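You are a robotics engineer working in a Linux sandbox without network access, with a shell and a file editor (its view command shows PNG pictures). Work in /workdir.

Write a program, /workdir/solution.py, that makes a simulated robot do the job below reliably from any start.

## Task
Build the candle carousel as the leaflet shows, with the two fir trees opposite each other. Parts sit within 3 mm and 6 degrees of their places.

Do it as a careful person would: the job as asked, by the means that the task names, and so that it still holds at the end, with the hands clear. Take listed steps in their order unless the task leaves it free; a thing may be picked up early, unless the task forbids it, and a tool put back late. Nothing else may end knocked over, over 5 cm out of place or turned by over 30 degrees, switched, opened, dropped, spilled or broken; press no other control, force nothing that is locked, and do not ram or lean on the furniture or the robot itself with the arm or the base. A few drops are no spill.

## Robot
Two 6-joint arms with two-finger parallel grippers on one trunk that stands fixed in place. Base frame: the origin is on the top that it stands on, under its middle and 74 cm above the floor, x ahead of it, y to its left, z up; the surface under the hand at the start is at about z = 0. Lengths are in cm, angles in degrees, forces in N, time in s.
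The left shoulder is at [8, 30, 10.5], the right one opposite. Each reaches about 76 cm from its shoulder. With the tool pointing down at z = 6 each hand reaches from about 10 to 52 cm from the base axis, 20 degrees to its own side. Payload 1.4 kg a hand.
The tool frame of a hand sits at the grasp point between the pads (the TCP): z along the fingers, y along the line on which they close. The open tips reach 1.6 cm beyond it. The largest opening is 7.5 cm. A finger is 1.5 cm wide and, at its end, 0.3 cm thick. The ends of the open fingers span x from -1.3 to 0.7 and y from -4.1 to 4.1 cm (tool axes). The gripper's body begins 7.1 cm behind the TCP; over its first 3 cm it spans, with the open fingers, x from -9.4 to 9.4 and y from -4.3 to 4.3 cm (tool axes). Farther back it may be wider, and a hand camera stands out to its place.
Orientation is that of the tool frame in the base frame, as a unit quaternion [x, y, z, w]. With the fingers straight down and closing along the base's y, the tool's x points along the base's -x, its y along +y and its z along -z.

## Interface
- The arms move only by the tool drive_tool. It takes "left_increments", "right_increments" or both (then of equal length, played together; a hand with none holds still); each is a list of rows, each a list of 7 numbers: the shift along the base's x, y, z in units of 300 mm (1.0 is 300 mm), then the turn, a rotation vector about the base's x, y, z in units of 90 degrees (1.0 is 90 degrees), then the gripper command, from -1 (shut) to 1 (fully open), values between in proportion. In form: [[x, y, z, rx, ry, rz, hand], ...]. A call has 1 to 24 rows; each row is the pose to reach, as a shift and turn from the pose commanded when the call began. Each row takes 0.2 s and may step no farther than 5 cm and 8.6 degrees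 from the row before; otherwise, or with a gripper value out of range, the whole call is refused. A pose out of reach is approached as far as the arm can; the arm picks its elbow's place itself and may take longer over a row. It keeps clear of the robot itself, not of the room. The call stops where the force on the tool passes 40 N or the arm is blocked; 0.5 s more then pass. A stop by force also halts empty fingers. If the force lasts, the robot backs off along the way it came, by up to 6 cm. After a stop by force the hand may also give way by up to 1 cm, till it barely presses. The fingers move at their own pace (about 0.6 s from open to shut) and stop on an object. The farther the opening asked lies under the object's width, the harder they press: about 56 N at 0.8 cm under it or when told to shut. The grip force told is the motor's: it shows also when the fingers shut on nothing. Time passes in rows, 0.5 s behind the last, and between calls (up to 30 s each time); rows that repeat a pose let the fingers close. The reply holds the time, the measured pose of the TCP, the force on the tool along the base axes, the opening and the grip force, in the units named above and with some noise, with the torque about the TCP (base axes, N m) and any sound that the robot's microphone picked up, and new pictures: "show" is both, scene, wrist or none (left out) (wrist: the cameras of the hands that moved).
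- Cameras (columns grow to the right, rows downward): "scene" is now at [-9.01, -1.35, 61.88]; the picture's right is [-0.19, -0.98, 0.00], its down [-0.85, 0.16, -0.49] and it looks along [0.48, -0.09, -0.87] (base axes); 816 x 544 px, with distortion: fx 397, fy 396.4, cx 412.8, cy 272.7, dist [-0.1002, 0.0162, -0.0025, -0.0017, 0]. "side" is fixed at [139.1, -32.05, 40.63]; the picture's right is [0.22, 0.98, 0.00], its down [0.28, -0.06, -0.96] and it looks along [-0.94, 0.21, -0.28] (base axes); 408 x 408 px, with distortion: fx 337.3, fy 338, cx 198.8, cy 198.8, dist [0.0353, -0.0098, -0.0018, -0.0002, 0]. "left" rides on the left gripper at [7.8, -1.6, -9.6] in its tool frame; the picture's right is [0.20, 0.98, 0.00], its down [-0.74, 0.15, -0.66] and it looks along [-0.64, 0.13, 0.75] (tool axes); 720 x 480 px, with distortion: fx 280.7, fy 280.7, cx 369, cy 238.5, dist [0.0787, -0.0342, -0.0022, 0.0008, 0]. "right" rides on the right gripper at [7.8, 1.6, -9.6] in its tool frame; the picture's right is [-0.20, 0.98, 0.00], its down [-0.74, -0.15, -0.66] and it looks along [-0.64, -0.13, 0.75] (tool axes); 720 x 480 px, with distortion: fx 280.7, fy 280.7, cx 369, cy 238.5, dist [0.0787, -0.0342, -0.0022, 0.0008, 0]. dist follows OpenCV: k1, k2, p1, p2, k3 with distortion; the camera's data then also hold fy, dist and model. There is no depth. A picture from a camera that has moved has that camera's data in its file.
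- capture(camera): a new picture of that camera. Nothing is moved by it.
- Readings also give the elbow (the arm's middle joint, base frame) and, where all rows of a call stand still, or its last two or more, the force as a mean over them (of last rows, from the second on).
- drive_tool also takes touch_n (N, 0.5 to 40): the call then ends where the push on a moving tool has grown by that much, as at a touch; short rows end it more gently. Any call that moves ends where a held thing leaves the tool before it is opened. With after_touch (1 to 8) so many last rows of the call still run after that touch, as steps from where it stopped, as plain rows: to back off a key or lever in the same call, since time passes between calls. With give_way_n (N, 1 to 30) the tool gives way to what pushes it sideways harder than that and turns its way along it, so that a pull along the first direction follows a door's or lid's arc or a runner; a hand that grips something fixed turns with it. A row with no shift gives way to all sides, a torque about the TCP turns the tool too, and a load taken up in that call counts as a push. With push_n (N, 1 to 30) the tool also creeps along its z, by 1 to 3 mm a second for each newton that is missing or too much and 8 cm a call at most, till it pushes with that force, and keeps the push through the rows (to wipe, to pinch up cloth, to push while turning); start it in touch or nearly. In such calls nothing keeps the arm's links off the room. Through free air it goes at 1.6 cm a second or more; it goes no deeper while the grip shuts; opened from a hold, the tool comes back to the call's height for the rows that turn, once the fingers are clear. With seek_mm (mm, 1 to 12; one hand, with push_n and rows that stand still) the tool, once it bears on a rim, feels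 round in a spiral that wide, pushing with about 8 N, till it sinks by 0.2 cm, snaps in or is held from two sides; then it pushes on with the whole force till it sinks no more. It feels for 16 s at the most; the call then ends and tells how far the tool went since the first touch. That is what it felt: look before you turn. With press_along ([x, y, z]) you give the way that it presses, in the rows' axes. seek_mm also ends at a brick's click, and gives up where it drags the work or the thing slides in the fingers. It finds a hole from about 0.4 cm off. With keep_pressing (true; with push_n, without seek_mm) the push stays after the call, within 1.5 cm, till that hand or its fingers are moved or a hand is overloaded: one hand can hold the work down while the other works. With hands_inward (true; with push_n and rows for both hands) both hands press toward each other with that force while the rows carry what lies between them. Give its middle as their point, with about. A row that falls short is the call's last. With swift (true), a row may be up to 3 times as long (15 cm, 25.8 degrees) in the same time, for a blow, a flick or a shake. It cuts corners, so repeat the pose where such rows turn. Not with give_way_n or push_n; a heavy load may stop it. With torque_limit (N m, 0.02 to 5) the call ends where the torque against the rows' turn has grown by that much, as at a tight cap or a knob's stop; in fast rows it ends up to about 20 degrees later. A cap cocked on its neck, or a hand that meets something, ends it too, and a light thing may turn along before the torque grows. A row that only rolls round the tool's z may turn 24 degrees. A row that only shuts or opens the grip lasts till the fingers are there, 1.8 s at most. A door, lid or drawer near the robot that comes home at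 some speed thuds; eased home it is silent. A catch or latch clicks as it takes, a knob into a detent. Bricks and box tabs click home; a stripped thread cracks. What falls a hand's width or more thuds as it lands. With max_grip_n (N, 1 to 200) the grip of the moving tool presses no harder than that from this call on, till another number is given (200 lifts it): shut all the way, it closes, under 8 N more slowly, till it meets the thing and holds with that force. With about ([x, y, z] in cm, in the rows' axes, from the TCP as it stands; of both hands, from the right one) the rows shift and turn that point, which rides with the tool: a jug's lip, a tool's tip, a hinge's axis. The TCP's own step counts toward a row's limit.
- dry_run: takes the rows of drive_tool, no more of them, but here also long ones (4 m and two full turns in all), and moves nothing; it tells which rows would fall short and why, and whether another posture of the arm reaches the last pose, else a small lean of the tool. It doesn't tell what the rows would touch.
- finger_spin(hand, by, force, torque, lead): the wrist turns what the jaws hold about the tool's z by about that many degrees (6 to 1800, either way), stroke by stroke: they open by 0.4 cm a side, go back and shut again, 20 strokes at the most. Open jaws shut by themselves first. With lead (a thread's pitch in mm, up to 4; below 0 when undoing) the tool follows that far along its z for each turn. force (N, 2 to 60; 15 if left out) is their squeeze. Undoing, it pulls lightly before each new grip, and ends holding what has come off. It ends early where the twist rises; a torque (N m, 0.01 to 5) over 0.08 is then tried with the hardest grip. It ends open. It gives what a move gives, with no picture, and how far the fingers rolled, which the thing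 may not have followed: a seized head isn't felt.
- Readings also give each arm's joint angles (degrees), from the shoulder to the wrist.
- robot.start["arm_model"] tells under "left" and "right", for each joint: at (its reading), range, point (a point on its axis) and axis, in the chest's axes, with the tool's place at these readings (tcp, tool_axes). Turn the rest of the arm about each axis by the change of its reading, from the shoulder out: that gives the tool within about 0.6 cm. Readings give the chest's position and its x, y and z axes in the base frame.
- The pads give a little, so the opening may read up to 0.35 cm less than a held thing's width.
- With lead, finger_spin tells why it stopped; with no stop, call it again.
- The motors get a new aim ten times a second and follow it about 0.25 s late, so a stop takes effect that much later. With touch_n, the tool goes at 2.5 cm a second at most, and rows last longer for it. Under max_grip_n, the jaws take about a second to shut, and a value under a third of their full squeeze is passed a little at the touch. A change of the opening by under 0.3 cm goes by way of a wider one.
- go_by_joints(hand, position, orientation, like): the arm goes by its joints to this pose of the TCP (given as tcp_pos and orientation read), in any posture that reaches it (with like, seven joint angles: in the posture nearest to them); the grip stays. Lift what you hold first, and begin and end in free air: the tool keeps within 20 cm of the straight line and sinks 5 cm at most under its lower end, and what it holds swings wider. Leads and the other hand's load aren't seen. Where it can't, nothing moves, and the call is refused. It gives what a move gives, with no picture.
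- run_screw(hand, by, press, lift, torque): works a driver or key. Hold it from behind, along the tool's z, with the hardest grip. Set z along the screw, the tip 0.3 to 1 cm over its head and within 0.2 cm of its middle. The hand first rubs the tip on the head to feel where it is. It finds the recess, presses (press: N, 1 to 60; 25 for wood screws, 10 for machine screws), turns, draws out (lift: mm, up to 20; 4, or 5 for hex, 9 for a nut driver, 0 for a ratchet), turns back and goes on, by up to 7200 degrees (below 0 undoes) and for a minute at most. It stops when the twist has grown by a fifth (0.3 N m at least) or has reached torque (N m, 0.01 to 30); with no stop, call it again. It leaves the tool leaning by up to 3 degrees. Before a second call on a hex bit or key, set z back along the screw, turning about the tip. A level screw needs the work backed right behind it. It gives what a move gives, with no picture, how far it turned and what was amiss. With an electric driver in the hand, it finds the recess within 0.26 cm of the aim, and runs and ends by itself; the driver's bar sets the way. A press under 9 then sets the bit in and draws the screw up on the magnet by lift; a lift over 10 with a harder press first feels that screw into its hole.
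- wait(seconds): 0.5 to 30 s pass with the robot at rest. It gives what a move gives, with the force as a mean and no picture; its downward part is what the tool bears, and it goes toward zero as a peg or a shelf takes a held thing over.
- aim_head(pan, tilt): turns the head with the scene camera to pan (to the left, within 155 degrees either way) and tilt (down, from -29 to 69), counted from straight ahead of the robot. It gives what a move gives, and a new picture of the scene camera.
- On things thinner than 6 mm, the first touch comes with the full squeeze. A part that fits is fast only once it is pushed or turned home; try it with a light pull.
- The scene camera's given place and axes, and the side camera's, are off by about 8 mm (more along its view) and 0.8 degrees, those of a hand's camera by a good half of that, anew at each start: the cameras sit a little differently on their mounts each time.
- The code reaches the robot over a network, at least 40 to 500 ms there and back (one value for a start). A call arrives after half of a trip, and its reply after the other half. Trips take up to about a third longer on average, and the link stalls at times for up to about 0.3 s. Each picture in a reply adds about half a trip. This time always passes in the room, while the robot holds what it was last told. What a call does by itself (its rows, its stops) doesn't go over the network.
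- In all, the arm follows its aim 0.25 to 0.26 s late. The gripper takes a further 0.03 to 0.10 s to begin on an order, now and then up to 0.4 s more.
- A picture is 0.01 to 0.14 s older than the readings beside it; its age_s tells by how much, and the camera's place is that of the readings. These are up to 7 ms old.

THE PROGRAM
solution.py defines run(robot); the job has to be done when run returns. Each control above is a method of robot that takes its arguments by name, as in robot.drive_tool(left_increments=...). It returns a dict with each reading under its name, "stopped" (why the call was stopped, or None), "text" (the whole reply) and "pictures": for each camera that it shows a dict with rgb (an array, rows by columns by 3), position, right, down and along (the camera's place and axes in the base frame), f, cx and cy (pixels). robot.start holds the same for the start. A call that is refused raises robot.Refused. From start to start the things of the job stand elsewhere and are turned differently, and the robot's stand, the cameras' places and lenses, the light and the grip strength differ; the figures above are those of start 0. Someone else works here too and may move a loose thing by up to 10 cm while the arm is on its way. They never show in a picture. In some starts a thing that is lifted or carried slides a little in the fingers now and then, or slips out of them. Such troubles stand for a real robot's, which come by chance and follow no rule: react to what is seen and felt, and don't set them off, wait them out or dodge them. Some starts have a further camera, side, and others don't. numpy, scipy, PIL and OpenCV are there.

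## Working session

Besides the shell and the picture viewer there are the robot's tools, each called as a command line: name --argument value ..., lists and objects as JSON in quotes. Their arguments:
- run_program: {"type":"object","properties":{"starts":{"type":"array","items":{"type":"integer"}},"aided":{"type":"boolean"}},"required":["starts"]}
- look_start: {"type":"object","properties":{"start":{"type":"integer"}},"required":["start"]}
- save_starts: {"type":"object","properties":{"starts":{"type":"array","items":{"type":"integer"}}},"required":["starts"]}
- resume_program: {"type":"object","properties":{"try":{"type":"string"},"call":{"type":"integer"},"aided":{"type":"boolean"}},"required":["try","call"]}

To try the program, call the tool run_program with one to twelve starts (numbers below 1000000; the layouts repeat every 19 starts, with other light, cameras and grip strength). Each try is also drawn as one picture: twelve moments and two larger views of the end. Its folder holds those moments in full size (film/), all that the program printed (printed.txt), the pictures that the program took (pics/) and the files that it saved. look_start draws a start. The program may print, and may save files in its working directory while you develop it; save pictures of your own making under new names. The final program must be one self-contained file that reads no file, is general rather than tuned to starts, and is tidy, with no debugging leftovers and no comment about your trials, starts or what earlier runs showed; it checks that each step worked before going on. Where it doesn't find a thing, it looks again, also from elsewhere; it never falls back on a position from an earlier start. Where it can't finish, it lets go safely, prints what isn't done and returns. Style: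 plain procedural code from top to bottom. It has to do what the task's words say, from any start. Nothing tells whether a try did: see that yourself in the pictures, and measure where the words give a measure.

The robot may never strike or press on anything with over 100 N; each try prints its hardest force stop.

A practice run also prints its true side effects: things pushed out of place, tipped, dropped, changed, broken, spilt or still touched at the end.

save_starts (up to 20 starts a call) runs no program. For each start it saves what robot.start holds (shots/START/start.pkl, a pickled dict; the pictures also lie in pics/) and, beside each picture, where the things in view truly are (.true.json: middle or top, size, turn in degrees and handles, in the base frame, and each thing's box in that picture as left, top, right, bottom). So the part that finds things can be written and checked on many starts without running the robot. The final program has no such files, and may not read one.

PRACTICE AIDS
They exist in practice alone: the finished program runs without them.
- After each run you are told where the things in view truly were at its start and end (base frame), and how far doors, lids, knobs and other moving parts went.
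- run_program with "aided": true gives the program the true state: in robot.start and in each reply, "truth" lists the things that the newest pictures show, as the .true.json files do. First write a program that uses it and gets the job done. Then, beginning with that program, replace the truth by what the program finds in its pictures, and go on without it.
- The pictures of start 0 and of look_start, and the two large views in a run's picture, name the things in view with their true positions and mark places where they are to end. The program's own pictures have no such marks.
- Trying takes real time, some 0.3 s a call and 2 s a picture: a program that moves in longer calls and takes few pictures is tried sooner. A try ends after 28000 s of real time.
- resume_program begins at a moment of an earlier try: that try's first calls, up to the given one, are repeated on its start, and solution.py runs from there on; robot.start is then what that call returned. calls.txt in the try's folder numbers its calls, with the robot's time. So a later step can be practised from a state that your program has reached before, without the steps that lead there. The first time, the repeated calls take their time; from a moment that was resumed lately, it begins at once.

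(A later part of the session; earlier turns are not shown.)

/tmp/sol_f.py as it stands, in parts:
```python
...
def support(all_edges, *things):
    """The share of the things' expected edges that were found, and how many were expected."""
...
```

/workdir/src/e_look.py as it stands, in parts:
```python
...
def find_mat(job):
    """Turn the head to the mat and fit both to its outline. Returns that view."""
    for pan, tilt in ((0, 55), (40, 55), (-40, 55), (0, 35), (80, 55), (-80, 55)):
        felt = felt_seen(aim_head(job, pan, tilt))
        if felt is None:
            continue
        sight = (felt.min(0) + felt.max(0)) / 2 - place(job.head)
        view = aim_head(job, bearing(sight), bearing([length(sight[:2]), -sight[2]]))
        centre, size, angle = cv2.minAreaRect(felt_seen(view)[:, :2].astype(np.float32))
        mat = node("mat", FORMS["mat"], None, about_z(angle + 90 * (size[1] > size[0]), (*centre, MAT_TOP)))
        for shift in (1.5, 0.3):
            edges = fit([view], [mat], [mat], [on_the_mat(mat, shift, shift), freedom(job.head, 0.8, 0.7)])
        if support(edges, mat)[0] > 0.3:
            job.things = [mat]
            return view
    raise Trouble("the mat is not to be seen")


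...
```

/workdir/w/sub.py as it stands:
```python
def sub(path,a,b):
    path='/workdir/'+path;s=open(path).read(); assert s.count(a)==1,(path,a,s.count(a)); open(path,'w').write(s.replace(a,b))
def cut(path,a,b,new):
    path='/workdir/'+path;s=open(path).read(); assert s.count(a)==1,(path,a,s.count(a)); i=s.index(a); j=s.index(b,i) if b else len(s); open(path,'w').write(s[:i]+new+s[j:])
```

```bash
cd /workdir; cat src/g_work.py
```

```text
# ---------------------------------------------------------------- taking a part

def in_the_hand(arm, shift, turn):
    """A held part slides along the pads and turns about the line between them more than otherwise."""
    return freedom(arm.load, (shift, shift / 4, shift), (turn / 3, turn, turn / 3), inverse(arm.load.T))


def play_of(thing, lean=0.5):
    """How a thing may have moved, with those under it: the base slides, the turntable and the hub turn and lean."""
    if thing.name == "mat":
        return []
    if thing.name == "base":
        return [on_the_mat(thing, 0.05, 0.2)]
    if thing.parent is None:
        return [on_the_mat(thing, 0.25)]
    if thing.name == "turntable":
        return play_of(thing.parent) + [freedom(thing, 0.02, (lean, lean, 3), pose((0, 0, 1)))]
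    if thing.name == "hub":
        return play_of(thing.parent, 1.0) + [freedom(thing, 0.02, (1.5, 1.5, 3), pose((0, 0, 1.5)))]
    return play_of(thing.parent) + [freedom(thing, (0.1, 0.1, 0.3), 2)]


def look_at(job, arms, thing, more=()):
    """Look at a thing that may have turned about its axis by any angle."""
    edges = look(job, arms, play_of(thing) + list(more))
    if thing.name in TURN_GRIPS and abs(find_turn([e.view for e in edges], thing, job.things)) > 0:
        edges = look(job, arms, play_of(thing) + list(more))
    return edges


def come_near(job, plan):
    """Bring the hand over the part and see that it is still there. Tells whether the plan still holds."""
    arm, part, near = plan.arm, plan.part, drawn_back(grasp(plan))
    make_way(job, arm, [grasp(plan), near])
    stand_offs = [raised(backed(near, back), up) for back, up in ((3, 5), (0, 7), (6, 3), (0, 4), (3, 1), (0, 0))]
    opening, around = GRIPS[part.name].opening, obstacles(job, arm)
    travel(job, arm, best_of((room_at(arm, [T], hand_balls(arm, opening), around), T) for T in stand_offs)[1], opening)
    if check_places(job):
        return False
    for closer in (True, False):
        edges = look_at(job, [arm], part)
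        if is_missing(edges, part):
            seek(job, part, [edges[0].view])
            return False
        if closer:
            travel(job, arm, drawn_back(grasp(plan)))
    return True


def close_on(job, arm, name, width, force):
    set_fingers(job, arm, 0, max_grip_n=force)
    if abs(arm.gap + 0.1 - width) > 0.45:
        raise Trouble(f"the fingers did not close on the {name}")


def take_hold(job, plan):
    """From just before it, grip the part."""
    arm, part, how = plan.arm, plan.part, GRIPS[plan.part.name]
    for within in (0.12, 0.08, 0.08):
        settle(job, arm, grasp(plan), within, tries=2)
        look(job, [arm], play_of(part))
        miss = twist_between(arm.hand.T, grasp(plan))
        if abs(miss[:3] @ arm.hand.T[:3, 1]) < 0.14 and length(miss[:3]) < 0.22 and abs(np.degrees(miss[5])) < 1.5:
            break
    close_on(job, arm, part.name, how.width, how.force)
    attach(part, arm.hand)
    part.T[1, 3] -= apply(part.T, plan.at)[1]
    arm.load = part


def lift_free(job, plan):
    """Lift the part out of its holder; twist it a little if it sticks, and leave it there if that does not help."""
    arm, part, lift = plan.arm, plan.part, GRIPS[plan.part.name].lift
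    plan.origin = seat_on(part.name, job.things[0], (0, 0, 0), lift - 0.6)
    plan.origin.T, plan.heading = inverse(job.things[0].T) @ world(part), bearing(arm.hand.T[:, 1]) - 90
    for attempt in range(4):
        up = raised(arm.hand.T, lift + 0.4 - off_seat(part, plan.origin).over)
        if attempt:
            follow(job, arm, [about_z(angle, place(part)) @ pose(-place(part)) @ up for angle in (2, 3, 0, -2, -3, 0)])
        else:
            slide(job, arm, up)
        look_at_load(job, arm, [arm], [])
        if off_seat(part, plan.origin).over > lift - 0.3:
            return
    slide(job, arm, arm.hand.T)
    let_go(job, plan, plan.origin)
    raise Trouble(f"the {part.name} sticks in its holder")


def look_at_load(job, arm, arms, freedoms):
    """Find how the part lies in the fingers, also if it has slid a long way."""
    for shift, turn in ((0.25, 3), (0.8, 12)):
        if arm.gap < GRIPS[arm.load.name].width / 3:
            raise Trouble(f"the {arm.load.name} has slipped out")
        edges = look(job, arms, freedoms + [in_the_hand(arm, shift, turn)])
        if support(edges, arm.load)[0] > 0.4:
            break
    return edges


# ---------------------------------------------------------------- setting a part in

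def seat_on(name, carrier, at, top, turn=0.0, square_to=None, first=None):
    """A place for a part's origin on its carrier; top is how far it slides in to get there. A part may
    have to be threaded on to another seat first."""
    return Record(name=name, carrier=carrier, T=about_z(turn, at), top=top, square_to=square_to or carrier, first=first, part=None)


def goes_round(seat):
    return seat.carrier.name in TURN_GRIPS and seat.T[:2, 3].any()


def aim(plan, seat, height):
    return hand_over(seat, plan.part.T, plan.put, height)


def off_seat(part, seat):
    """How far a part is beside its seat and over it (cm), and how much it is turned from it (degrees)."""
    M = inverse(seat_pose(seat)) @ world(part)
    turn = wrap(bearing(M[:, 0]), PERIODS[part.name]) * (part.name in NOT_ROUND) if part.name in PERIODS else 0
    return Record(beside=length(M[:2, 3]), over=M[2, 3], angle=np.hypot(lean(M), turn))


def is_in(part, seat):
    off = off_seat(part, seat)
    return off.beside < 0.35 and off.over < seat.top - 0.3


def look_at_seat(job, plan, seat):
    look(job, job.arms, play_of(seat.carrier) + [in_the_hand(plan.arm, 0.13, 1.7)])


def line_up(job, plan, seat):
    """Look and correct till the part hangs just over its seat."""
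    for _ in range(5):
        off = off_seat(plan.part, seat)
        if off.beside < 0.1 and off.angle < 1.5 and seat.top < off.over < seat.top + 0.6:
            return
        settle(job, plan.arm, aim(plan, seat, seat.top + 0.3))
        look_at_seat(job, plan, seat)


def feel_in(job, plan, seat):
    """A vane's square peg has hardly any play in its hole: rest it lightly on the rim and move it round in a spiral."""
    T = aim(plan, seat, seat.top - 0.3)
    slide(job, plan.arm, T, step=0.3)
    follow(job, plan.arm, [pose((*circle(0.06 + 0.0085 * k, [45 * k])[0], 0)) @ T for k in range(46)] + [T])


def press(job, plan, seat, height, wiggle=0.0):
    """Send the part to this height over its seat, straight or round a small circle. Tells how high it stays."""
    T = aim(plan, seat, height)
    if wiggle:
        follow(job, plan.arm, [pose((*p, 0)) @ T for p in circle(wiggle, range(0, 420, 60))] + [T])
    else:
        slide(job, plan.arm, T, step=0.3)
    return off_seat(plan.part, seat).over


def press_home(job, plan, seat):
    """Lower the part in short steps, so that it never presses hard, and wiggle it where it sticks."""
    height = min(off_seat(plan.part, seat).over, seat.top + 0.1)
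    for _ in range(5):
        target = max(height - 0.65, -0.5)
        reached = press(job, plan, seat, target)
        if reached > max(height - 0.35, 0.12):
            reached = press(job, plan, seat, target, 0.17)
        if reached > height - 0.35 or (reached < 0.12 and target < -0.25):
            return
        height = reached


def insert(job, plan, seat):
    """Bring the part on to its seat, and see that it got there. Tells whether it is at least well in."""
    for attempt in range(8):
        if not is_in(plan.part, seat):
            over = off_seat(plan.part, seat).over
            if over < seat.top + 0.2:
                slide(job, plan.arm, raised(plan.arm.hand.T, seat.top + 0.5 - over))
            line_up(job, plan, seat)
            if seat.name == "vane":
                feel_in(job, plan, seat)
        press_home(job, plan, seat)
        look_at(job, job.arms, seat.carrier, [in_the_hand(plan.arm, 0.15, 2)])
        if is_in(plan.part, seat) and (off_seat(plan.part, seat).over < 0.18 or attempt > 3):
            return True
    return False


def let_go(job, plan, seat):
    """Ease the push, open the fingers and draw the hand back."""
    arm, part = plan.arm, plan.part
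    slide(job, arm, raised(arm.hand.T, -0.15))
    set_fingers(job, arm, GRIPS[part.name].opening)
    arm.load = None
    attach(part, None if seat.carrier.name == "mat" else seat.carrier)
    slide(job, arm, drawn_back(arm.hand.T))


def set_in(job, plan, seat):
    """Carry the part to its seat and leave it there. The other hand watches, or holds the hub still for a vane."""
    arm, first = plan.arm, seat.first or seat
    if seat.carrier.name == "hub":
        hold_hub(job, plan, seat)
        travel(job, arm, aim(plan, seat, seat.top + 1.3))
    else:
        for checked in (True, True, False):
            poses = poses_at(seat, plan.part.T, plan.put)
            make_way(job, arm, poses)
            travel(job, arm, aim(plan, first, first.top + 1.3))
            watch(job, other(job, arm), apply(seat_pose(first), (0, 0, first.top)), poses)
            stood = place(arm.hand)
            if not checked or not check_places(job) and length(place(arm.hand) - stood) < 1:
                break
    edges = look_at_load(job, arm, job.arms, play_of(first.carrier))
    if goes_round(seat) and find_turn([e.view for e in edges], seat.carrier, job.things):
        look(job, job.arms, play_of(seat.carrier))
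    for stage in [seat.first] * bool(seat.first) + [seat]:
        if not insert(job, plan, stage):
            raise Trouble(f"the {plan.part.name} does not go in")
    let_go(job, plan, seat)


def sits(job, part, seat):
    """Look whether a part is on its seat. A vane may droop."""
    edges = look(job, job.arms, play_of(seat.carrier) + [freedom(part, (0.1, 0.1, 0.3), 2)])
    if is_missing(edges, part):
        attach(part, None)
        raise Trouble(f"the {part.name} has not stayed on its seat")
    off = off_seat(part, seat)
    return off.beside < 0.3 and off.over < 0.22 and off.angle < (9 if part.name == "vane" else 5.5)


def see_home(job, plan, seat):
    """See that the part just let go is home; if not, take hold of it again and press, without lifting it."""
    for attempt in range(3):
        if sits(job, plan.part, seat):
            plan.part.T[:3, 3] = seat.T[:3, 3]
            return True
        if attempt < 2:
            plan.turn = wrap(bearing(plan.arm.hand.T[:, 1]) - 90 - headings(plan.arm, plan.part.name, world(plan.part))[0])
            take_hold(job, plan)
            insert(job, plan, seat)
            let_go(job, plan, seat)
    return False


# ---------------------------------------------------------------- turning and holding the turntable and the hub

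def knob_of(carrier):
    return apply(world(carrier), (0, 0, TURN_GRIPS[carrier.name][0]))


def swing_poses(job, swing, count):
    """The hand's poses from gripping the carrier at its axis till it has turned it and stood it upright."""
    points = knob_of(swing.carrier) + np.linspace(0, off_centre(job, swing.carrier), count)
    return [grip_pose(point, swing.heading + a, swing.pitch) for point, a in zip(points, np.linspace(-swing.angle, 0, count))]


def off_knob(G):
    return raised(backed(G, 2), 2)


def off_centre(job, carrier):
    """The level way from where the turntable or the hub is gripped to the base's axis."""
    return (place(named(job, "base")[0]) - knob_of(carrier)) * [1, 1, 0]


def swing_round(job, swing, watchers):
    """From just before it, grip the carrier, turn it and stand the spindle upright; the hand keeps its hold."""
    arm, carrier, turntable = swing.arm, swing.carrier, named(job, "turntable")[0]
    settle(job, arm, raised(backed(swing_poses(job, swing, 1)[0], 0.6), 0.6), 0.12, tries=2)
    look(job, watchers, play_of(carrier))
    settle(job, arm, swing_poses(job, swing, 1)[0], 0.08)
    close_on(job, arm, carrier.name, TURN_GRIPS[carrier.name][1], 30)
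    follow(job, arm, swing_poses(job, swing, 2 + int(abs(swing.angle) / 4))[1:])
    carrier.T = carrier.T @ about_z(swing.angle)
    turntable.T = about_z(bearing(turntable.T[:, 0]), turntable.T[:3, 3])


def leave_knob(job, arm):
    set_fingers(job, arm, KNOB_OPENING)
    slide(job, arm, off_knob(arm.hand.T))


def turn_carrier(job, carrier, angle):
    """Turn the turntable or the hub, with the other hand's camera watching, and let go of it upright."""
    def options():
        for arm in sorted(job.arms, key=lambda arm: length(place(carrier) - arm.points[0])):
            for pitch in (45, 55, 35):
                for shift in (0, 15, -15):
                    swing = Record(arm=arm, carrier=carrier, pitch=pitch, angle=angle, heading=heading_to(arm, place(carrier)) + shift + angle / 2)
                    poses = [T for G in swing_poses(job, swing, 3) for T in (G, off_knob(G))]
                    yield room_at(arm, poses, hand_balls(arm, KNOB_OPENING), without_other_arm(job, arm, carrier)), (swing, poses)

    room, (swing, poses) = best_of(options())
    if room < 0:
        raise Trouble(f"no room to turn the {carrier.name}")
    make_way(job, swing.arm, poses)
    travel(job, swing.arm, poses[1], KNOB_OPENING)
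    watch(job, other(job, swing.arm), apply(world(carrier), (0, 0, DISC_TOP)), poses, carrier.name == "hub")
    look_at(job, job.arms, carrier)
    swing_round(job, swing, job.arms)
    for _ in range(3 * (carrier.name == "hub")):
        look(job, job.arms, play_of(carrier))
        if length(off_centre(job, carrier)) < 0.1:
            break
        slide(job, swing.arm, pose(off_centre(job, carrier)) @ swing.arm.hand.T, step=0.1)
    leave_knob(job, swing.arm)
    look_at(job, job.arms, carrier)


def working_heading(job, arm, carrier):
    """The heading from which an arm sets parts on a carrier. At the hub both hands work, from nearly opposite sides."""
    own, others = (heading_to(a, place(carrier)) for a in (arm, other(job, arm)))
    return (own + others) / 2 + 77 * np.sign(own - others) if carrier.name == "hub" else own


def turn_toward(job, arm, seat):
    """The angle by which a seat's carrier has to be turned for the seat to face the arm."""
    return wrap(working_heading(job, arm, seat.carrier) + 180 - bearing(seat_pose(seat)[:3, 3] - place(seat.carrier)))


def hold_hub(job, plan, seat):
    """With the free hand, turn the hub till the seat faces the hand with the vane, and keep hold of it."""
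    arm, hub = other(job, plan.arm), seat.carrier
    swing = Record(arm=arm, carrier=hub, pitch=63, angle=turn_toward(job, plan.arm, seat), heading=working_heading(job, arm, hub))
    plan.put = working_heading(job, plan.arm, hub)
    travel(job, arm, raised(off_knob(swing_poses(job, swing, 1)[0]), 1.5), KNOB_OPENING)
    look_at(job, [arm], hub)
    swing.angle = turn_toward(job, plan.arm, seat)
    swing_round(job, swing, [arm])


# ---------------------------------------------------------------- sliding the mat and the base

def move_mat(job, shift, view=None):
    """Take note that the mat has slid with all that stands on it; a view tells just how far."""
    mat, loose = job.things[0], [thing for thing in job.things[1:] if thing.parent is None]
    for thing in loose:
        attach(thing, mat)
    mat.T = pose(shift) @ mat.T
    if view:
        fit([view], job.things, job.things, [on_the_mat(mat, 0.6, 1.2)])
    for thing in loose:
        attach(thing, None)


def ways_to_slide_mat(job, shift):
    """Grips across a rack, which is fixed on the mat, each with the room that it has before and after the shift."""
    pairs = [(arm, rack) for arm in job.arms for rack in named(job, "rack")]
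    arm, rack = min(pairs, key=lambda pair: length(place(pair[1]) - pair[0].points[0]))
    straight, in_hand = heading_to(arm, place(rack)), hand_balls(arm, RACK_WIDTH + 1.4)
    for along in (3.5, -3.5, 6, -6):
        for pitch in (42, 36, 30):
            G, rooms = grip_pose(apply(rack.T, (0.92, along, 1.25)), straight + wrap(bearing(rack.T[:, 1]) - straight, 180), pitch), []
            for T, step in ((G, shift), (pose(shift) @ G, -shift)):
                rooms.append(room_at(arm, [T, raised(T, 3)], in_hand, without_other_arm(job, arm, rack)))
                move_mat(job, step)
            yield min(rooms), (arm, rack, G)


def drag(job, arm, thing, G, width, move):
    """Grip a thing at G and slide it by a level move, taking some of its weight. The soft arm trails, so each
    push is made as much longer as the last one fell short. Tells how far from its goal the hand ended."""
    hold = inverse(thing.T) @ G
    travel(job, arm, raised(G, 3), width + 1.4)
    look(job, [arm], play_of(thing))
    settle(job, arm, thing.T @ hold, 0.12, tries=2)
    close_on(job, arm, thing.name, width, 40)
    goal, trailing = move @ arm.hand.T, 0
    short = (goal[:3, 3] - place(arm.hand)) * [1, 1, 0]
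    for _ in range(8):
        push, before = min(length(short) + trailing, LONGEST_PUSH), short
        lifted = raised(arm.hand.T, goal[2, 3] + 0.8 - place(arm.hand)[2])
        follow(job, arm, [lifted] + pose_line(lifted, pose(lifted[:3, 3] + push * unit(short), goal[:3, :3]), 0.4))
        slide(job, arm, raised(arm.hand.T, goal[2, 3] - place(arm.hand)[2]))
        short = (goal[:3, 3] - place(arm.hand)) * [1, 1, 0]
        trailing = push - (before - short) @ unit(before)
        if length(short) < 0.5 or trailing > LONGEST_PUSH - 0.3:
            break
    set_fingers(job, arm, width + 1.4)
    slide(job, arm, raised(arm.hand.T, 3))
    return short


def slide_mat(job, thing, goal, within):
    """Slide the mat by a rack, with all that stands on it, till a thing on it is at the goal or the mat goes no farther."""
    for _ in range(3):
        shift = (goal - place(thing)) * [1, 1, 0]
        if length(shift) < within:
            return
        go_to_rest(job)
        check_places(job)
        room, (arm, rack, G) = best_of(ways_to_slide_mat(job, shift))
        if room < 0.2:
            raise Trouble("no room to slide the mat")
        move_mat(job, shift - drag(job, arm, rack, G, RACK_WIDTH, pose(shift)))
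        move_mat(job, np.zeros(3), capture(job, job.head))
        if length((goal - place(thing))[:2]) > length(shift) - 0.5:
            return


def bring_in_reach(job, vane):
    """A vane comes out of its rack only with the hand square to it. If no arm can get at it that way,
    slide the mat along its length, and if need be a little sideways, so that the racks come nearer."""
    home, at = job.mat_home, apply(inverse(job.things[0].T), place(vane))
    toward = np.sign(apply(inverse(home), (0, 0, 0)) - at)
    for aside in (0.5, 1.5, 2.5, 3.5):
        if best_plan(plan_carry(job, arm, vane) for arm in job.arms).room > 0.4:
            return
        slide_mat(job, vane, apply(home, at + toward * [8, aside, 0]), 0.8)


def ways_to_slide_base(job, base, move):
    """Grips on the bearing, or else on the cup nearest to an arm, each with the room that it has before and after the move."""
    for spots, width in (([(0, 0)], BEARING_WIDTH), (CUPS, CUP_WIDTH)):
        for arm in sorted(job.arms, key=lambda arm: length(place(base) - arm.points[0])):
            spot = min(apply(base.T, [(*at, 3.5) for at in spots]), key=lambda spot: length(spot - arm.points[0]))
            for pitch in (45, 38, 52):
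                for turn in (0, 20, -20):
                    G = grip_pose(spot, heading_to(arm, spot) + turn, pitch)
                    poses = [G, raised(G, 3), move @ G, raised(move @ G, 3)]
                    room = room_at(arm, poses, hand_balls(arm, width + 1.4), without_other_arm(job, arm, base))
                    yield min(room, PLENTY if width == BEARING_WIDTH else 0.5), (arm, poses, width)


def bring_base_back(job):
    """If someone has pushed the base aside, slide it back to where it stood, in reach of both arms."""
    base, home = named(job, "base")[0], job.things[0].T @ job.base_home
    for _ in range(2):
        turn = wrap(bearing(home[:, 0]) - bearing(base.T[:, 0]), PERIODS["base"])
        move = about_z(np.clip(turn, -40, 40), home[:3, 3]) @ pose(-place(base))
        if length(home[:3, 3] - place(base)) < 2 and abs(turn) < 10:
            return
        room, (arm, poses, width) = best_of(ways_to_slide_base(job, base, move))
        if room < 0.2:
            return
        make_way(job, arm, poses)
        base.T = pose(-drag(job, arm, base, poses[0], width, move)) @ move @ base.T
        travel(job, arm, arm.rest)
        seek(job, base, [capture(job, arm.camera), capture(job, job.head)])
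        look(job, [arm], [on_the_mat(base, 0.4, 3)])
```

```bash
cd /workdir; cat src/h_main.py src/f_plan.py
```

```text
# ---------------------------------------------------------------- the job

def steps_of(job):
    """The seats of the leaflet's steps, in its order."""
    base, turntable, hub = (named(job, name)[0] for name in ("base", "turntable", "hub"))
    spindle = seat_on("crossbar", turntable, (0, 0, 16.45), 0.65, square_to=base)
    return [
        [seat_on("turntable", base, (0, 0, 2.41), 1.68)],
        [seat_on(name, turntable, (*peg, DISC_TOP), 0.72) for name, peg in zip(("tree", "snowman", "tree", "toadstool"), PEGS)],
        [seat_on("candle", base, (*cup, 2.38), 1.45) for cup in CUPS],
        [seat_on("pillar", base, (*socket, 2.58), 1.2) for socket in SOCKETS],
        [seat_on("crossbar", base, (0, 0, 15.3), 1.2, first=spindle)],
        [seat_on("hub", turntable, (0, 0, 15.57), 1.5)],
        [seat_on("vane", hub, (*circle(HOLE_RING, [turn])[0], 1.6), 0.94, turn) for turn in range(0, 360, 60)],
    ]


def waiting_parts(job, name):
    """The parts of this kind that have no seat yet, the nearest to an arm first."""
    parts = [part for part in named(job, name) if not any(seat.part is part for step in job.steps for seat in step)]
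    return sorted(parts, key=lambda part: min(length(place(part) - arm.points[0]) for arm in job.arms))


def turn_cost(job, arm, seat):
    """How far a seat's carrier has to be turned beforehand. The hand that holds the hub turns it some way itself."""
    angle = turn_toward(job, arm, seat)
    if seat.carrier.name == "hub":
        easy = 30 * np.sign(working_heading(job, other(job, arm), seat.carrier) - working_heading(job, arm, seat.carrier))
        return wrap(angle - easy) * (abs(wrap(angle - easy)) > 45)
    return angle * (abs(angle) > 22)


def choose(job, seats):
    """The plan for filling one of these seats next: the hardest one, or one that is soon turned to face an arm."""
    if goes_round(seats[0]):
        plans = {(arm, name): plan_carry(job, arm, waiting_parts(job, name)[0]) for arm in job.arms for name in {s.name for s in seats}}
        arm, seat = max(((arm, seat) for arm in job.arms for seat in seats),
                        key=lambda pair: plans[pair[0], pair[1].name].merit - abs(turn_cost(job, *pair)) / 150)
        for _ in range(3):
            if turn_cost(job, arm, seat):
                turn_carrier(job, seat.carrier, np.clip(turn_cost(job, arm, seat), -95, 95))
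        plan = plans[arm, seat.name] if seat.name == "vane" else plan_carry(job, arm, plans[arm, seat.name].part, seat)
        plan.seat = seat
        return plan
    parts = waiting_parts(job, seats[0].name)
    hardest = min((best_plan(plan_carry(job, arm, parts[0], seat) for arm in job.arms) for seat in seats), key=lambda plan: plan.merit)
    return best_plan([hardest] + [plan_carry(job, arm, part, hardest.seat) for arm in job.arms for part in parts[1:]])


def recover(job, plan):
    """After a step that failed: free the hands, put back what is still held, and find what got away."""
    loaded = [arm for arm in job.arms if arm.load and arm.gap > GRIPS[arm.load.name].width / 3]
    for arm in loaded:
        slide(job, arm, raised(arm.hand.T, 2))
    for arm in job.arms:
        if arm.opening == 0 and arm not in loaded:
            lost, arm.load = arm.load, None
            set_fingers(job, arm, min(OPEN, arm.gap + 1.4))
            slide(job, arm, off_knob(arm.hand.T))
            if lost:
                attach(lost, None)
                seek(job, lost, [capture(job, job.head)])
    if loaded:
        plan.put = plan.heading
        set_in(job, plan, plan.origin)


def fill_a_seat(job, seats):
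    """Fill one of these seats, with several tries."""
    for _ in range(6):
        plan = None
        try:
            bring_base_back(job)
            if seats[0].name == "vane":
                bring_in_reach(job, waiting_parts(job, "vane")[0])
            plan = choose(job, seats)
            seat = plan.seat
            if plan.room < 0.2:
                raise Trouble(f"no room to carry the {plan.part.name}")
            if not come_near(job, plan):
                continue
            take_hold(job, plan)
            lift_free(job, plan)
            set_in(job, plan, seat)
            if not see_home(job, plan, seat):
                print(f"The {seat.name} does not sit quite right.")
            seat.part = plan.part
            if seat.name == "vane":
                leave_knob(job, other(job, plan.arm))
            return
        except Trouble as trouble:
            print("Trying again:", trouble)
            job.failed += [(plan.part, plan.arm, plan.pitch)] if plan else []
            recover(job, plan)
    raise Trouble(f"no {seats[0].name} could be set in")


def build(job):
    """Fill all seats, step by step."""
    for step in job.steps:
        while any(seat.part is None for seat in step):
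            fill_a_seat(job, [seat for seat in step if seat.part is None])


def put_mat_back(job):
    mat = job.things[0]
    slide_mat(job, mat, job.mat_home[:3, 3], 1.5)
    if length(place(mat) - job.mat_home[:3, 3]) > 4:
        raise Trouble("the mat is not back in its place")


def finish(job):
    """Put the mat back, stand the spindle upright once more and take the hands away."""
    for attempt in range(3):
        try:
            put_mat_back(job)
            turn_carrier(job, named(job, "hub")[0], 0)
            go_to_rest(job)
            return
        except Trouble as trouble:
            if attempt == 2:
                raise
            print("Trying again:", trouble)
            recover(job, None)


def set_down(job, arm):
    """Lower what a hand holds till it touches, and open the fingers."""
    if arm.load:
        play(job, arm, pose_line(arm.command, raised(arm.command, -place(arm.load)[2]), 0.5), touch_n=8)
    arm.load = None
    set_fingers(job, arm, min(OPEN, arm.gap + 1.4))
    play(job, arm, pose_line(arm.command, off_knob(arm.command), 0.8))


def give_up(job):
    """Let go of everything, tell what is left undone, and clear up as far as that works."""
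    for arm in job.arms:
        if arm.opening == 0:
            set_down(job, arm)
    print("Not set in:", ", ".join(seat.name for step in job.steps for seat in step if seat.part is None) if job.steps else "all parts")
    try:
        if job.steps:
            put_mat_back(job)
        go_to_rest(job)
    except Trouble as trouble:
        print("Not cleared up:", trouble)


def begin(robot):
    job = Record(robot=robot, things=[], fixtures=[node("post", FORMS["post"])], head=node("scene"), steps=[], failed=[],
                 arms=[make_arm(robot.start, side) for side in ("left", "right")])
    take_reading(job, robot.start)
    return job


def run(robot):
    job = begin(robot)
    try:
        survey(job)
        job.steps = steps_of(job)
        build(job)
        finish(job)
        print("The carousel is built.")
    except Trouble as trouble:
        print("Not finished:", trouble)
        give_up(job)


# ---------------------------------------------------------------- planning a grip and a view

# The point of the pads that is put on a part's grip point.
PAD = np.array([0.2, 0, 0.9])


def grip(height, width, pitches, force=25, lift=2.0, spread=0.8):
    """How high a part is gripped, its width there, the hand's pitches, and how far it is lifted to come free."""
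    return Record(height=height, width=width, pitches=pitches, force=force, lift=lift, opening=width + 2 * spread)


GRIPS = dict(
    turntable=grip(7.5, 1.5, (55, 60), force=35, lift=3.0),
    tree=grip(1.45, 2.44, (48, 44, 52), spread=0.6),
    snowman=grip(1.45, 2.38, (48, 44, 52), spread=0.6),
    toadstool=grip(1.45, 2.5, (48, 44, 52), spread=0.6),
    candle=grip(4.0, 1.4, (35, 25, 45, 52)),
    pillar=grip(7.5, 1.5, (35, 45, 25, 55)),
    crossbar=grip(1.0, 2.4, (45, 40, 35, 50), force=35, spread=0.7),
    hub=grip(3.55, 1.58, (35, 45, 52), force=35),
    vane=grip(1.95, 1.16, (48, 44, 50), force=45, spread=0.6, lift=1.5),
)
# The parts that are not round, and the places along them at which they may be gripped.
NOT_ROUND = dict(crossbar=(0, 2, -2, 4, -4), vane=(1.6, 2.4))
# The height and the width at which the turntable and the hub are gripped to be turned.
TURN_GRIPS = dict(turntable=(8.4, 1.5), hub=(4.45, 1.58))
KNOB_OPENING = 2.9
LONGEST_PUSH = 6.5
PLENTY = 1.6


def grip_pose(point, heading, pitch):
    return tool_pose(point, heading, pitch) @ pose(-PAD)


def drawn_back(T):
    return raised(backed(T, 2.5), 1.5)


def seat_pose(seat):
    return pose(apply(world(seat.carrier), seat.T[:3, 3]), world(seat.square_to)[:3, :3] @ seat.T[:3, :3])


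def hand_over(seat, hold, heading, height):
    """The hand's pose, about this heading, that has a part held in the pose hold so high over the seat."""
    S, hand = seat_pose(seat) @ pose((0, 0, height)), inverse(hold)
    turn = heading + 90 - bearing(S[:, 0]) - bearing(hand[:, 1])
    if seat.name in NOT_ROUND:
        turn -= wrap(turn, PERIODS[seat.name])
    return S @ about_z(turn) @ hand


def poses_at(seat, hold, heading):
    """The poses that the hand goes through at a seat."""
    G, first = hand_over(seat, hold, heading, 0), seat.first or seat
    return [raised(G, seat.top), G, drawn_back(G), hand_over(first, hold, heading, first.top + 1.3)]


def headings(arm, name, T):
    """The headings from which the arm might grip a part that is at T, the most natural first."""
    straight = heading_to(arm, T[:3, 3])
    if name in NOT_ROUND:
        return [straight + wrap(bearing(T[:, 0]) + 180 - straight, PERIODS[name])]
    return straight + np.array([0, 12, -12, 24, -24, 36, -36, 48, -48, 60, -60])


def room_at(arm, poses, in_hand, around):
    """The arm's least clearance in these tool poses, where the fingers need less; far below zero if one is out of reach."""
    least, fingers = 3.0, 2 * len(FINGER_BALLS)
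    for T in poses:
        q = joints_for(arm, T)
        if q is None:
            return -9.0
        least = min(least, 2.5 * clearance(moved_balls(T, in_hand[:fingers]), around), room_in(arm, q, in_hand[fingers:], around),
                    np.abs(q[:, None] - arm.limits).min() / 10, (q[2] - STRAIGHT_ELBOW) / 8)
    return least


def without_other_arm(job, arm, but=None):
    return obstacles(job, arm, but)[0], np.array([[0, 0, -99.0, 0]])


def best_of(options):
    """Of (room, choice) pairs in order of preference: the first with plenty of room, or else about the roomiest."""
    best = (-99, None)
    for rank, (room, choice) in enumerate(options):
        best = max(best, (min(room, PLENTY) - 0.02 * rank, choice), key=lambda option: option[0])
        if room >= PLENTY:
            break
    return best


def grasp(plan):
    """The hand's pose for taking the part where it now stands."""
    W = world(plan.part)
    return grip_pose(apply(W, plan.at), headings(plan.arm, plan.part.name, W)[0] + plan.turn, plan.pitch)


def ways_to_take(job, arm, part, pitch):
    """Plans for taking the part with this arm and pitch, each with the room that it has."""
    how, around = GRIPS[part.name], without_other_arm(job, arm, part)
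    options = np.array(headings(arm, part.name, world(part)))
    for along in NOT_ROUND.get(part.name, [0]):
        for turn in options - options[0]:
            plan = Record(arm=arm, part=part, pitch=pitch, at=np.array([along, 0, how.height]), turn=turn)
            G = grasp(plan)
            yield room_at(arm, [G, drawn_back(G), raised(G, how.lift + 0.4)], hand_balls(arm, how.opening), around), plan


def ways_to_set(job, plan, seat):
    """Headings for setting the part at its seat, each with the room that it has."""
    arm, hold = plan.arm, inverse(grasp(plan)) @ world(plan.part)
    in_hand, around = hand_balls(arm, GRIPS[plan.part.name].opening), without_other_arm(job, arm, plan.part)
    for heading in headings(arm, plan.part.name, seat_pose(seat)):
        yield room_at(arm, poses_at(seat, hold, heading), in_hand, around), heading


def plan_carry(job, arm, part, seat=None):
    """Choose pitch and headings for taking the part with this arm and, if a seat is given, for setting it there.
    A long reach counts against a plan, and so do its earlier failures."""
    plans = []
    for pitch in GRIPS[part.name].pitches:
        take_room, plan = best_of(ways_to_take(job, arm, part, pitch))
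        set_room, plan.put = best_of(ways_to_set(job, plan, seat)) if seat and take_room > 0 else (take_room, None)
        plan.seat, plan.room = seat, min(take_room, set_room)
        plan.merit = (plan.room + 0.2 * (take_room + set_room) - 0.02 * len(plans) - 0.4 * job.failed.count((part, arm, pitch))
                      - 0.005 * length(place(part) - arm.points[0]))
        plans.append(plan)
    return best_plan(plans)


def best_plan(plans):
    return max(plans, key=lambda plan: plan.merit)


def busy_space(job, arm, poses):
    """The obstacles for the other arm while this one goes from where it is through the poses."""
    postures = [q for q in [arm.q] + [joints_for(arm, T) for T in poses] if q is not None]
    return obstacles(job, arm)[0], np.vstack([arm_balls(arm, q, hand_balls(arm, arm.opening + 2.5, held(arm))) for q in postures])


def watch(job, arm, spot, poses, from_above=False):
    """Bring this hand's camera where it sees the spot while the other hand is in those poses."""
    worker, ghost = other(job, arm), node("ghost", PALM, None, poses[0])
    around = busy_space(job, worker, poses)
    hiding = around[0] + [ghost] + [node("ghost", finger.form, ghost, finger.T) for finger in worker.fingers]
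    first_sight = unit((spot - apply(poses[0], worker.camera.T[:3, 3])) * [1, 1, 0])

    def merit(T):
        C = T @ arm.camera.T
        sight, local = spot - C[:3, 3], apply(inverse(C), spot)
        aside = unit(np.cross(sight, UP))
        rays = sight + np.array([aside * a + UP * b - unit(sight) * 1.5 for a in (-1, 0, 1) for b in (-0.6, 0.2, 1)])
        own = [node("own", finger.form, None, T @ pose((0, sign * OPEN / 2, 0))) for finger, sign in zip(arm.fingers, (1, -1))]
        seen = np.mean(cast(hiding + own, C[:3, 3], unit(rays))[0] > length(rays) - 0.3)
        framed = abs(local[0]) < 0.6 * local[2] and -0.6 * local[2] < local[1] < 0.1 * local[2]
        steep = from_above * min(1, -unit(sight)[2] / 0.45)
        return framed * (2 * seen + abs(aside @ first_sight) + 1.5 * steep) - length(sight) / 30 + 0.15 * (T is arm.hand.T)

    options = [view_pose(arm, spot, turn, distance, height) for turn in (0, 15, -15, 30, -30, 45, -45)
               for distance in (17, 21, 26, 32) for height in ((6, 9, 12) if from_above else (2, 5, 9))]
    ranked = sorted([arm.hand.T] + options, key=merit, reverse=True)
    T = next((T for T in ranked if room_at(arm, [T], hand_balls(arm, OPEN), around) > 1.8), arm.hand.T)
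    if T is not arm.hand.T or arm.opening < OPEN:
        travel(job, arm, T, OPEN)


def make_way(job, arm, poses):
    """Send the other arm to rest, or farther out, if it is in the way of these poses."""
    idle = other(job, arm)
    in_hand, around = hand_balls(idle, OPEN), busy_space(job, arm, poses)
    if clearance(balls_now(idle), ([], around[1])) < 1.5:
        outward = np.sign(idle.points[0, 1] - arm.points[0, 1])
        asides = [swung_round(idle, raised(idle.rest, up), outward * turn) for turn, up in ((0, 0), (0, 10), (20, 10), (35, 10))]
        travel(job, idle, best_of((room_at(idle, [T], in_hand, around), T) for T in asides)[1])
```

```bash
cd /workdir; export OMP_NUM_THREADS=1; python3 - <<'E'
exec(open('/workdir/w/sub.py').read())
sub('src/e_look.py',"if support(edges, mat)[0] > 0.3:","if support(edges, mat)[0] > 0.48:")
E
./mk w/xf.py; cp solution.py /tmp/sol_f.py; (SOL=/tmp/sol_f.py timeout 400 python3 w/fake.py 1 2>&1 | tail -5); grep 'TROUBLE\|CRASH\|SLID\|DRAG' /tmp/fake_start1/log.txt | cut -c1-200; grep -c SITS /tmp/fake_start1/log.txt; ./mk w/x0.py; cp -r src w/src_026
```

```text
calls 383 rows 2704 pics 2 cpu 78
[273] SLIDE vane [ 65.47 -32.82   1.1 ] [ 59.46 -27.52   1.1 ] 
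[275] DRAG rack right [ 60.52 -27.87   0.7 ] 
[284] DRAGGED short [0. 0. 0.] 
[285] SLID [ 59.46 -27.52   1.1 ] [37.09 -2.45  0.7 ] 135.0 [34.99 -4.6   0.7 ]  
[363] SLIDE mat [37.09 -2.45  0.7 ] [43.1  -7.75  0.7 ] 
[365] DRAG rack right [ 54.51 -22.57   0.7 ] 
[374] DRAGGED short [0. 0. 0.] 
[375] SLID [43.1  -7.75  0.7 ] [43.1  -7.75  0.7 ] 135.0 [41.  -9.9  0.7]  
19
```

run_program --starts '[203,1,308,315]' --aided true

```text
start 203: the program ran to its end; ended at 239 s after 150 calls; force stops 0; side effects: none; picture: runs/026_start203/film.png
truly, at the start (base frame, cm): carousel base middle [41.0, -9.9, 2.8], turned 135.0 degrees; carousel turntable middle [23.3, -2.8, 9.3], turned 135.0 degrees; wooden fir tree middle [35.4, 7.1, 3.5], turned 135.0 degrees; wooden snowman middle [27.6, 14.8, 3.4], turned 135.0 degrees; wooden fir tree middle [31.5, 11.0, 3.5], turned 135.0 degrees; wooden toadstool middle [23.7, 18.7, 2.8], turned 135.0 degrees; red candle middle [40.7, 12.4, 4.2], turned 135.0 degrees; red candle middle [36.8, 16.3, 4.2], turned 135.0 degrees; red candle middle [32.9, 20.2, 4.2], turned 135.0 degrees; red candle middle [29.0, 24.0, 4.2], turned 135.0 degrees; carousel pillar middle [15.6, 2.8, 7.9], turned 135.0 degrees; carousel pillar middle [11.3, 7.1, 7.9], turned 135.0 degrees; carousel crossbar middle [24.4, 8.8, 1.3], turned 135.0 degrees; carousel hub middle [59.0, -7.4, 3.2], turned 135.0 degrees; carousel vane middle [72.5, -25.8, 2.5], turned -135.0 degrees; carousel vane middle [67.5, -20.9, 2.5], turned -135.0 degrees
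truly, at the end (base frame, cm): carousel base middle [41.1, -10.0, 2.8], turned 135.0 degrees; carousel turntable middle [41.1, -10.4, 11.6], turned 100.0 degrees; wooden fir tree middle [35.4, 7.1, 3.5], turned 135.0 degrees; wooden snowman middle [27.6, 14.8, 3.4], turned 135.0 degrees; wooden fir tree middle [40.3, -12.0, 6.3], turned -4.0 degrees; wooden toadstool middle [23.7, 18.7, 2.8], turned 135.0 degrees; red candle middle [40.7, 12.4, 4.2], turned 135.0 degrees; red candle middle [36.8, 16.3, 4.2], turned 135.0 degrees; red candle middle [32.9, 20.1, 4.2], turned 135.0 degrees; red candle middle [29.0, 24.0, 4.2], turned 135.0 degrees; carousel pillar middle [15.6, 2.8, 7.9], turned 135.0 degrees; carousel pillar middle [11.3, 7.1, 7.9], turned 135.0 degrees; carousel crossbar middle [24.4, 8.8, 1.3], turned 135.0 degrees; carousel hub middle [59.1, -7.4, 3.2], turned 135.0 degrees; carousel vane middle [72.5, -25.8, 2.5], turned -136.0 degrees; carousel vane middle [67.5, -20.9, 2.5], turned -136.0 degrees
Trying again: out of the left arm's reach
Not finished: out of the left arm's reach
Not set in: tree, snowman, tree, toadstool, candle, candle, candle, candle, pillar, pillar, crossbar, hub, vane, vane, vane, vane, vane, vane

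start 1: the program ran to its end; ended at 780 s after 475 calls; force stops 0; side effects: none; picture: runs/026_start1/film.png
truly, at the start (base frame, cm): carousel base middle [41.0, -9.9, 2.8], turned 135.0 degrees; carousel turntable middle [23.3, -2.8, 9.3], turned 135.0 degrees; wooden fir tree middle [35.4, 7.1, 3.5], turned 135.0 degrees; wooden snowman middle [27.6, 14.8, 3.4], turned 135.0 degrees; wooden fir tree middle [31.5, 11.0, 3.5], turned 135.0 degrees; wooden toadstool middle [23.7, 18.7, 2.8], turned 135.0 degrees; red candle middle [40.7, 12.4, 4.2], turned 135.0 degrees; red candle middle [36.8, 16.3, 4.2], turned 135.0 degrees; red candle middle [32.9, 20.2, 4.2], turned 135.0 degrees; red candle middle [29.0, 24.0, 4.2], turned 135.0 degrees; carousel pillar middle [15.6, 2.8, 7.9], turned 135.0 degrees; carousel pillar middle [11.3, 7.1, 7.9], turned 135.0 degrees; carousel crossbar middle [24.4, 8.8, 1.3], turned 135.0 degrees; carousel hub middle [59.0, -7.4, 3.2], turned 135.0 degrees; carousel vane middle [72.5, -25.8, 2.5], turned -135.0 degrees; carousel vane middle [67.5, -20.9, 2.5], turned -135.0 degrees
truly, at the end (base frame, cm): carousel base middle [41.0, -9.9, 2.8], turned 135.0 degrees; carousel turntable middle [41.1, -9.9, 11.7], turned -104.0 degrees; wooden fir tree middle [39.5, -7.2, 8.4], turned 43.0 degrees; wooden snowman middle [38.4, -11.5, 8.3], turned 104.0 degrees; wooden fir tree middle [42.7, -12.5, 8.4], turned -90.0 degrees; wooden toadstool middle [43.7, -8.3, 7.7], turned -50.0 degrees; red candle middle [41.1, -17.5, 6.6], turned 104.0 degrees; red candle middle [33.5, -9.9, 6.6], turned 104.0 degrees; red candle middle [41.1, -2.3, 6.6], turned 112.0 degrees; red candle middle [48.7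, -9.9, 6.6], turned 47.0 degrees; carousel pillar middle [45.9, -14.7, 10.3], turned 94.0 degrees; carousel pillar middle [36.2, -5.1, 10.3], turned 164.0 degrees; carousel crossbar middle [19.1, 7.6, 1.3], turned 135.0 degrees; carousel hub middle [59.1, -7.4, 3.2], turned 135.0 degrees; carousel vane middle [72.5, -25.8, 2.5], turned -136.0 degrees; carousel vane middle [67.5, -20.8, 2.5], turned -136.0 degrees
Trying again: no room to carry the crossbar
Trying again: no room to carry the crossbar
Trying again: no room to carry the crossbar
Trying again: no room to carry the crossbar
Trying again: no room to carry the crossbar
Not finished: no crossbar could be set in
Not set in: crossbar, hub, vane, vane, vane, vane, vane, vane

start 308: the program ran to its end; ended at 938 s after 617 calls; force stops 0; side effects: none; picture: runs/026_start308/film.png
truly, at the start (base frame, cm): carousel base middle [41.0, -9.9, 2.8], turned 135.0 degrees; carousel turntable middle [23.3, -2.8, 9.3], turned 135.0 degrees; wooden fir tree middle [35.4, 7.1, 3.5], turned 135.0 degrees; wooden snowman middle [27.6, 14.8, 3.4], turned 135.0 degrees; wooden fir tree middle [31.5, 11.0, 3.5], turned 135.0 degrees; wooden toadstool middle [23.7, 18.7, 2.8], turned 135.0 degrees; red candle middle [40.7, 12.4, 4.2], turned 135.0 degrees; red candle middle [36.8, 16.3, 4.2], turned 135.0 degrees; red candle middle [32.9, 20.2, 4.2], turned 135.0 degrees; red candle middle [29.0, 24.0, 4.2], turned 135.0 degrees; carousel pillar middle [15.6, 2.8, 7.9], turned 135.0 degrees; carousel pillar middle [11.3, 7.1, 7.9], turned 135.0 degrees; carousel crossbar middle [24.4, 8.8, 1.3], turned 135.0 degrees; carousel hub middle [59.0, -7.4, 3.2], turned 135.0 degrees; carousel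 vane middle [72.5, -25.8, 2.5], turned -135.0 degrees; carousel vane middle [67.5, -20.9, 2.5], turned -135.0 degrees
truly, at the end (base frame, cm): carousel base middle [41.0, -9.9, 2.8], turned 135.0 degrees; carousel turntable middle [41.1, -9.9, 11.7], turned -103.0 degrees; wooden fir tree middle [38.4, -11.6, 8.4], turned 137.0 degrees; wooden snowman middle [42.7, -12.5, 8.2], turned -33.0 degrees; wooden fir tree middle [43.7, -8.2, 8.4], turned -60.0 degrees; wooden toadstool middle [39.4, -7.3, 7.7], turned -8.0 degrees; red candle middle [40.9, -17.5, 6.6], turned 107.0 degrees; red candle middle [33.4, -9.9, 6.6], turned 103.0 degrees; red candle middle [48.7, -9.9, 6.6], turned 39.0 degrees; red candle middle [41.0, -2.3, 6.6], turned 94.0 degrees; carousel pillar middle [45.9, -14.7, 10.3], turned 95.0 degrees; carousel pillar middle [36.3, -5.1, 10.3], turned 163.0 degrees; carousel crossbar middle [41.1, -9.9, 16.6], turned 135.0 degrees; carousel hub middle [41.1, -9.9, 21.1], turned 128.0 degrees; carousel vane middle [72.4, -25.8, 2.5], turned -136.0 degrees; carousel vane middle [67.5, -20.8, 2.5], turned -136.0 degrees
Trying again: out of the right arm's reach
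Not finished: out of the right arm's reach
Not set in: vane, vane, vane, vane, vane, vane

start 315: the program ran to its end; ended at 478 s after 338 calls; force stops 0; side effects: none; picture: runs/026_start315/film.png
truly, at the start (base frame, cm): carousel base middle [41.0, -9.9, 2.8], turned 135.0 degrees; carousel turntable middle [23.3, -2.8, 9.3], turned 135.0 degrees; wooden fir tree middle [35.4, 7.1, 3.5], turned 135.0 degrees; wooden snowman middle [27.6, 14.8, 3.4], turned 135.0 degrees; wooden fir tree middle [31.5, 11.0, 3.5], turned 135.0 degrees; wooden toadstool middle [23.7, 18.7, 2.8], turned 135.0 degrees; red candle middle [40.7, 12.4, 4.2], turned 135.0 degrees; red candle middle [36.8, 16.3, 4.2], turned 135.0 degrees; red candle middle [32.9, 20.2, 4.2], turned 135.0 degrees; red candle middle [29.0, 24.0, 4.2], turned 135.0 degrees; carousel pillar middle [15.6, 2.8, 7.9], turned 135.0 degrees; carousel pillar middle [11.3, 7.1, 7.9], turned 135.0 degrees; carousel crossbar middle [24.4, 8.8, 1.3], turned 135.0 degrees; carousel hub middle [59.0, -7.4, 3.2], turned 135.0 degrees; carousel vane middle [72.5, -25.8, 2.5], turned -135.0 degrees; carousel vane middle [67.5, -20.9, 2.5], turned -135.0 degrees
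truly, at the end (base frame, cm): carousel base middle [41.6, -10.2, 2.8], turned 134.0 degrees; carousel turntable middle [43.6, -11.2, 12.4], turned 129.0 degrees; wooden fir tree middle [35.4, 7.0, 3.5], turned 135.0 degrees; wooden snowman middle [43.1, -7.7, 9.5], turned 147.0 degrees; wooden fir tree middle [39.8, -10.6, 10.1], turned 87.0 degrees; wooden toadstool middle [23.7, 18.7, 2.8], turned 135.0 degrees; red candle middle [40.7, 12.3, 4.2], turned 135.0 degrees; red candle middle [36.8, 16.2, 4.2], turned 135.0 degrees; red candle middle [32.9, 20.1, 4.2], turned 135.0 degrees; red candle middle [29.0, 24.0, 4.2], turned 135.0 degrees; carousel pillar middle [15.6, 2.8, 7.9], turned 135.0 degrees; carousel pillar middle [11.4, 7.0, 7.9], turned 135.0 degrees; carousel crossbar middle [24.4, 8.8, 1.3], turned 135.0 degrees; carousel hub middle [59.1, -7.5, 3.2], turned 135.0 degrees; carousel vane middle [72.5, -25.8, 2.5], turned -136.0 degrees; carousel vane middle [67.5, -20.8, 2.5], turned -136.0 degrees
Trying again: out of the left arm's reach
Trying again: out of the left arm's reach
Not finished: out of the left arm's reach
Not set in: tree, snowman, toadstool, candle, candle, candle, candle, pillar, pillar, crossbar, hub, vane, vane, vane, vane, vane, vane
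```

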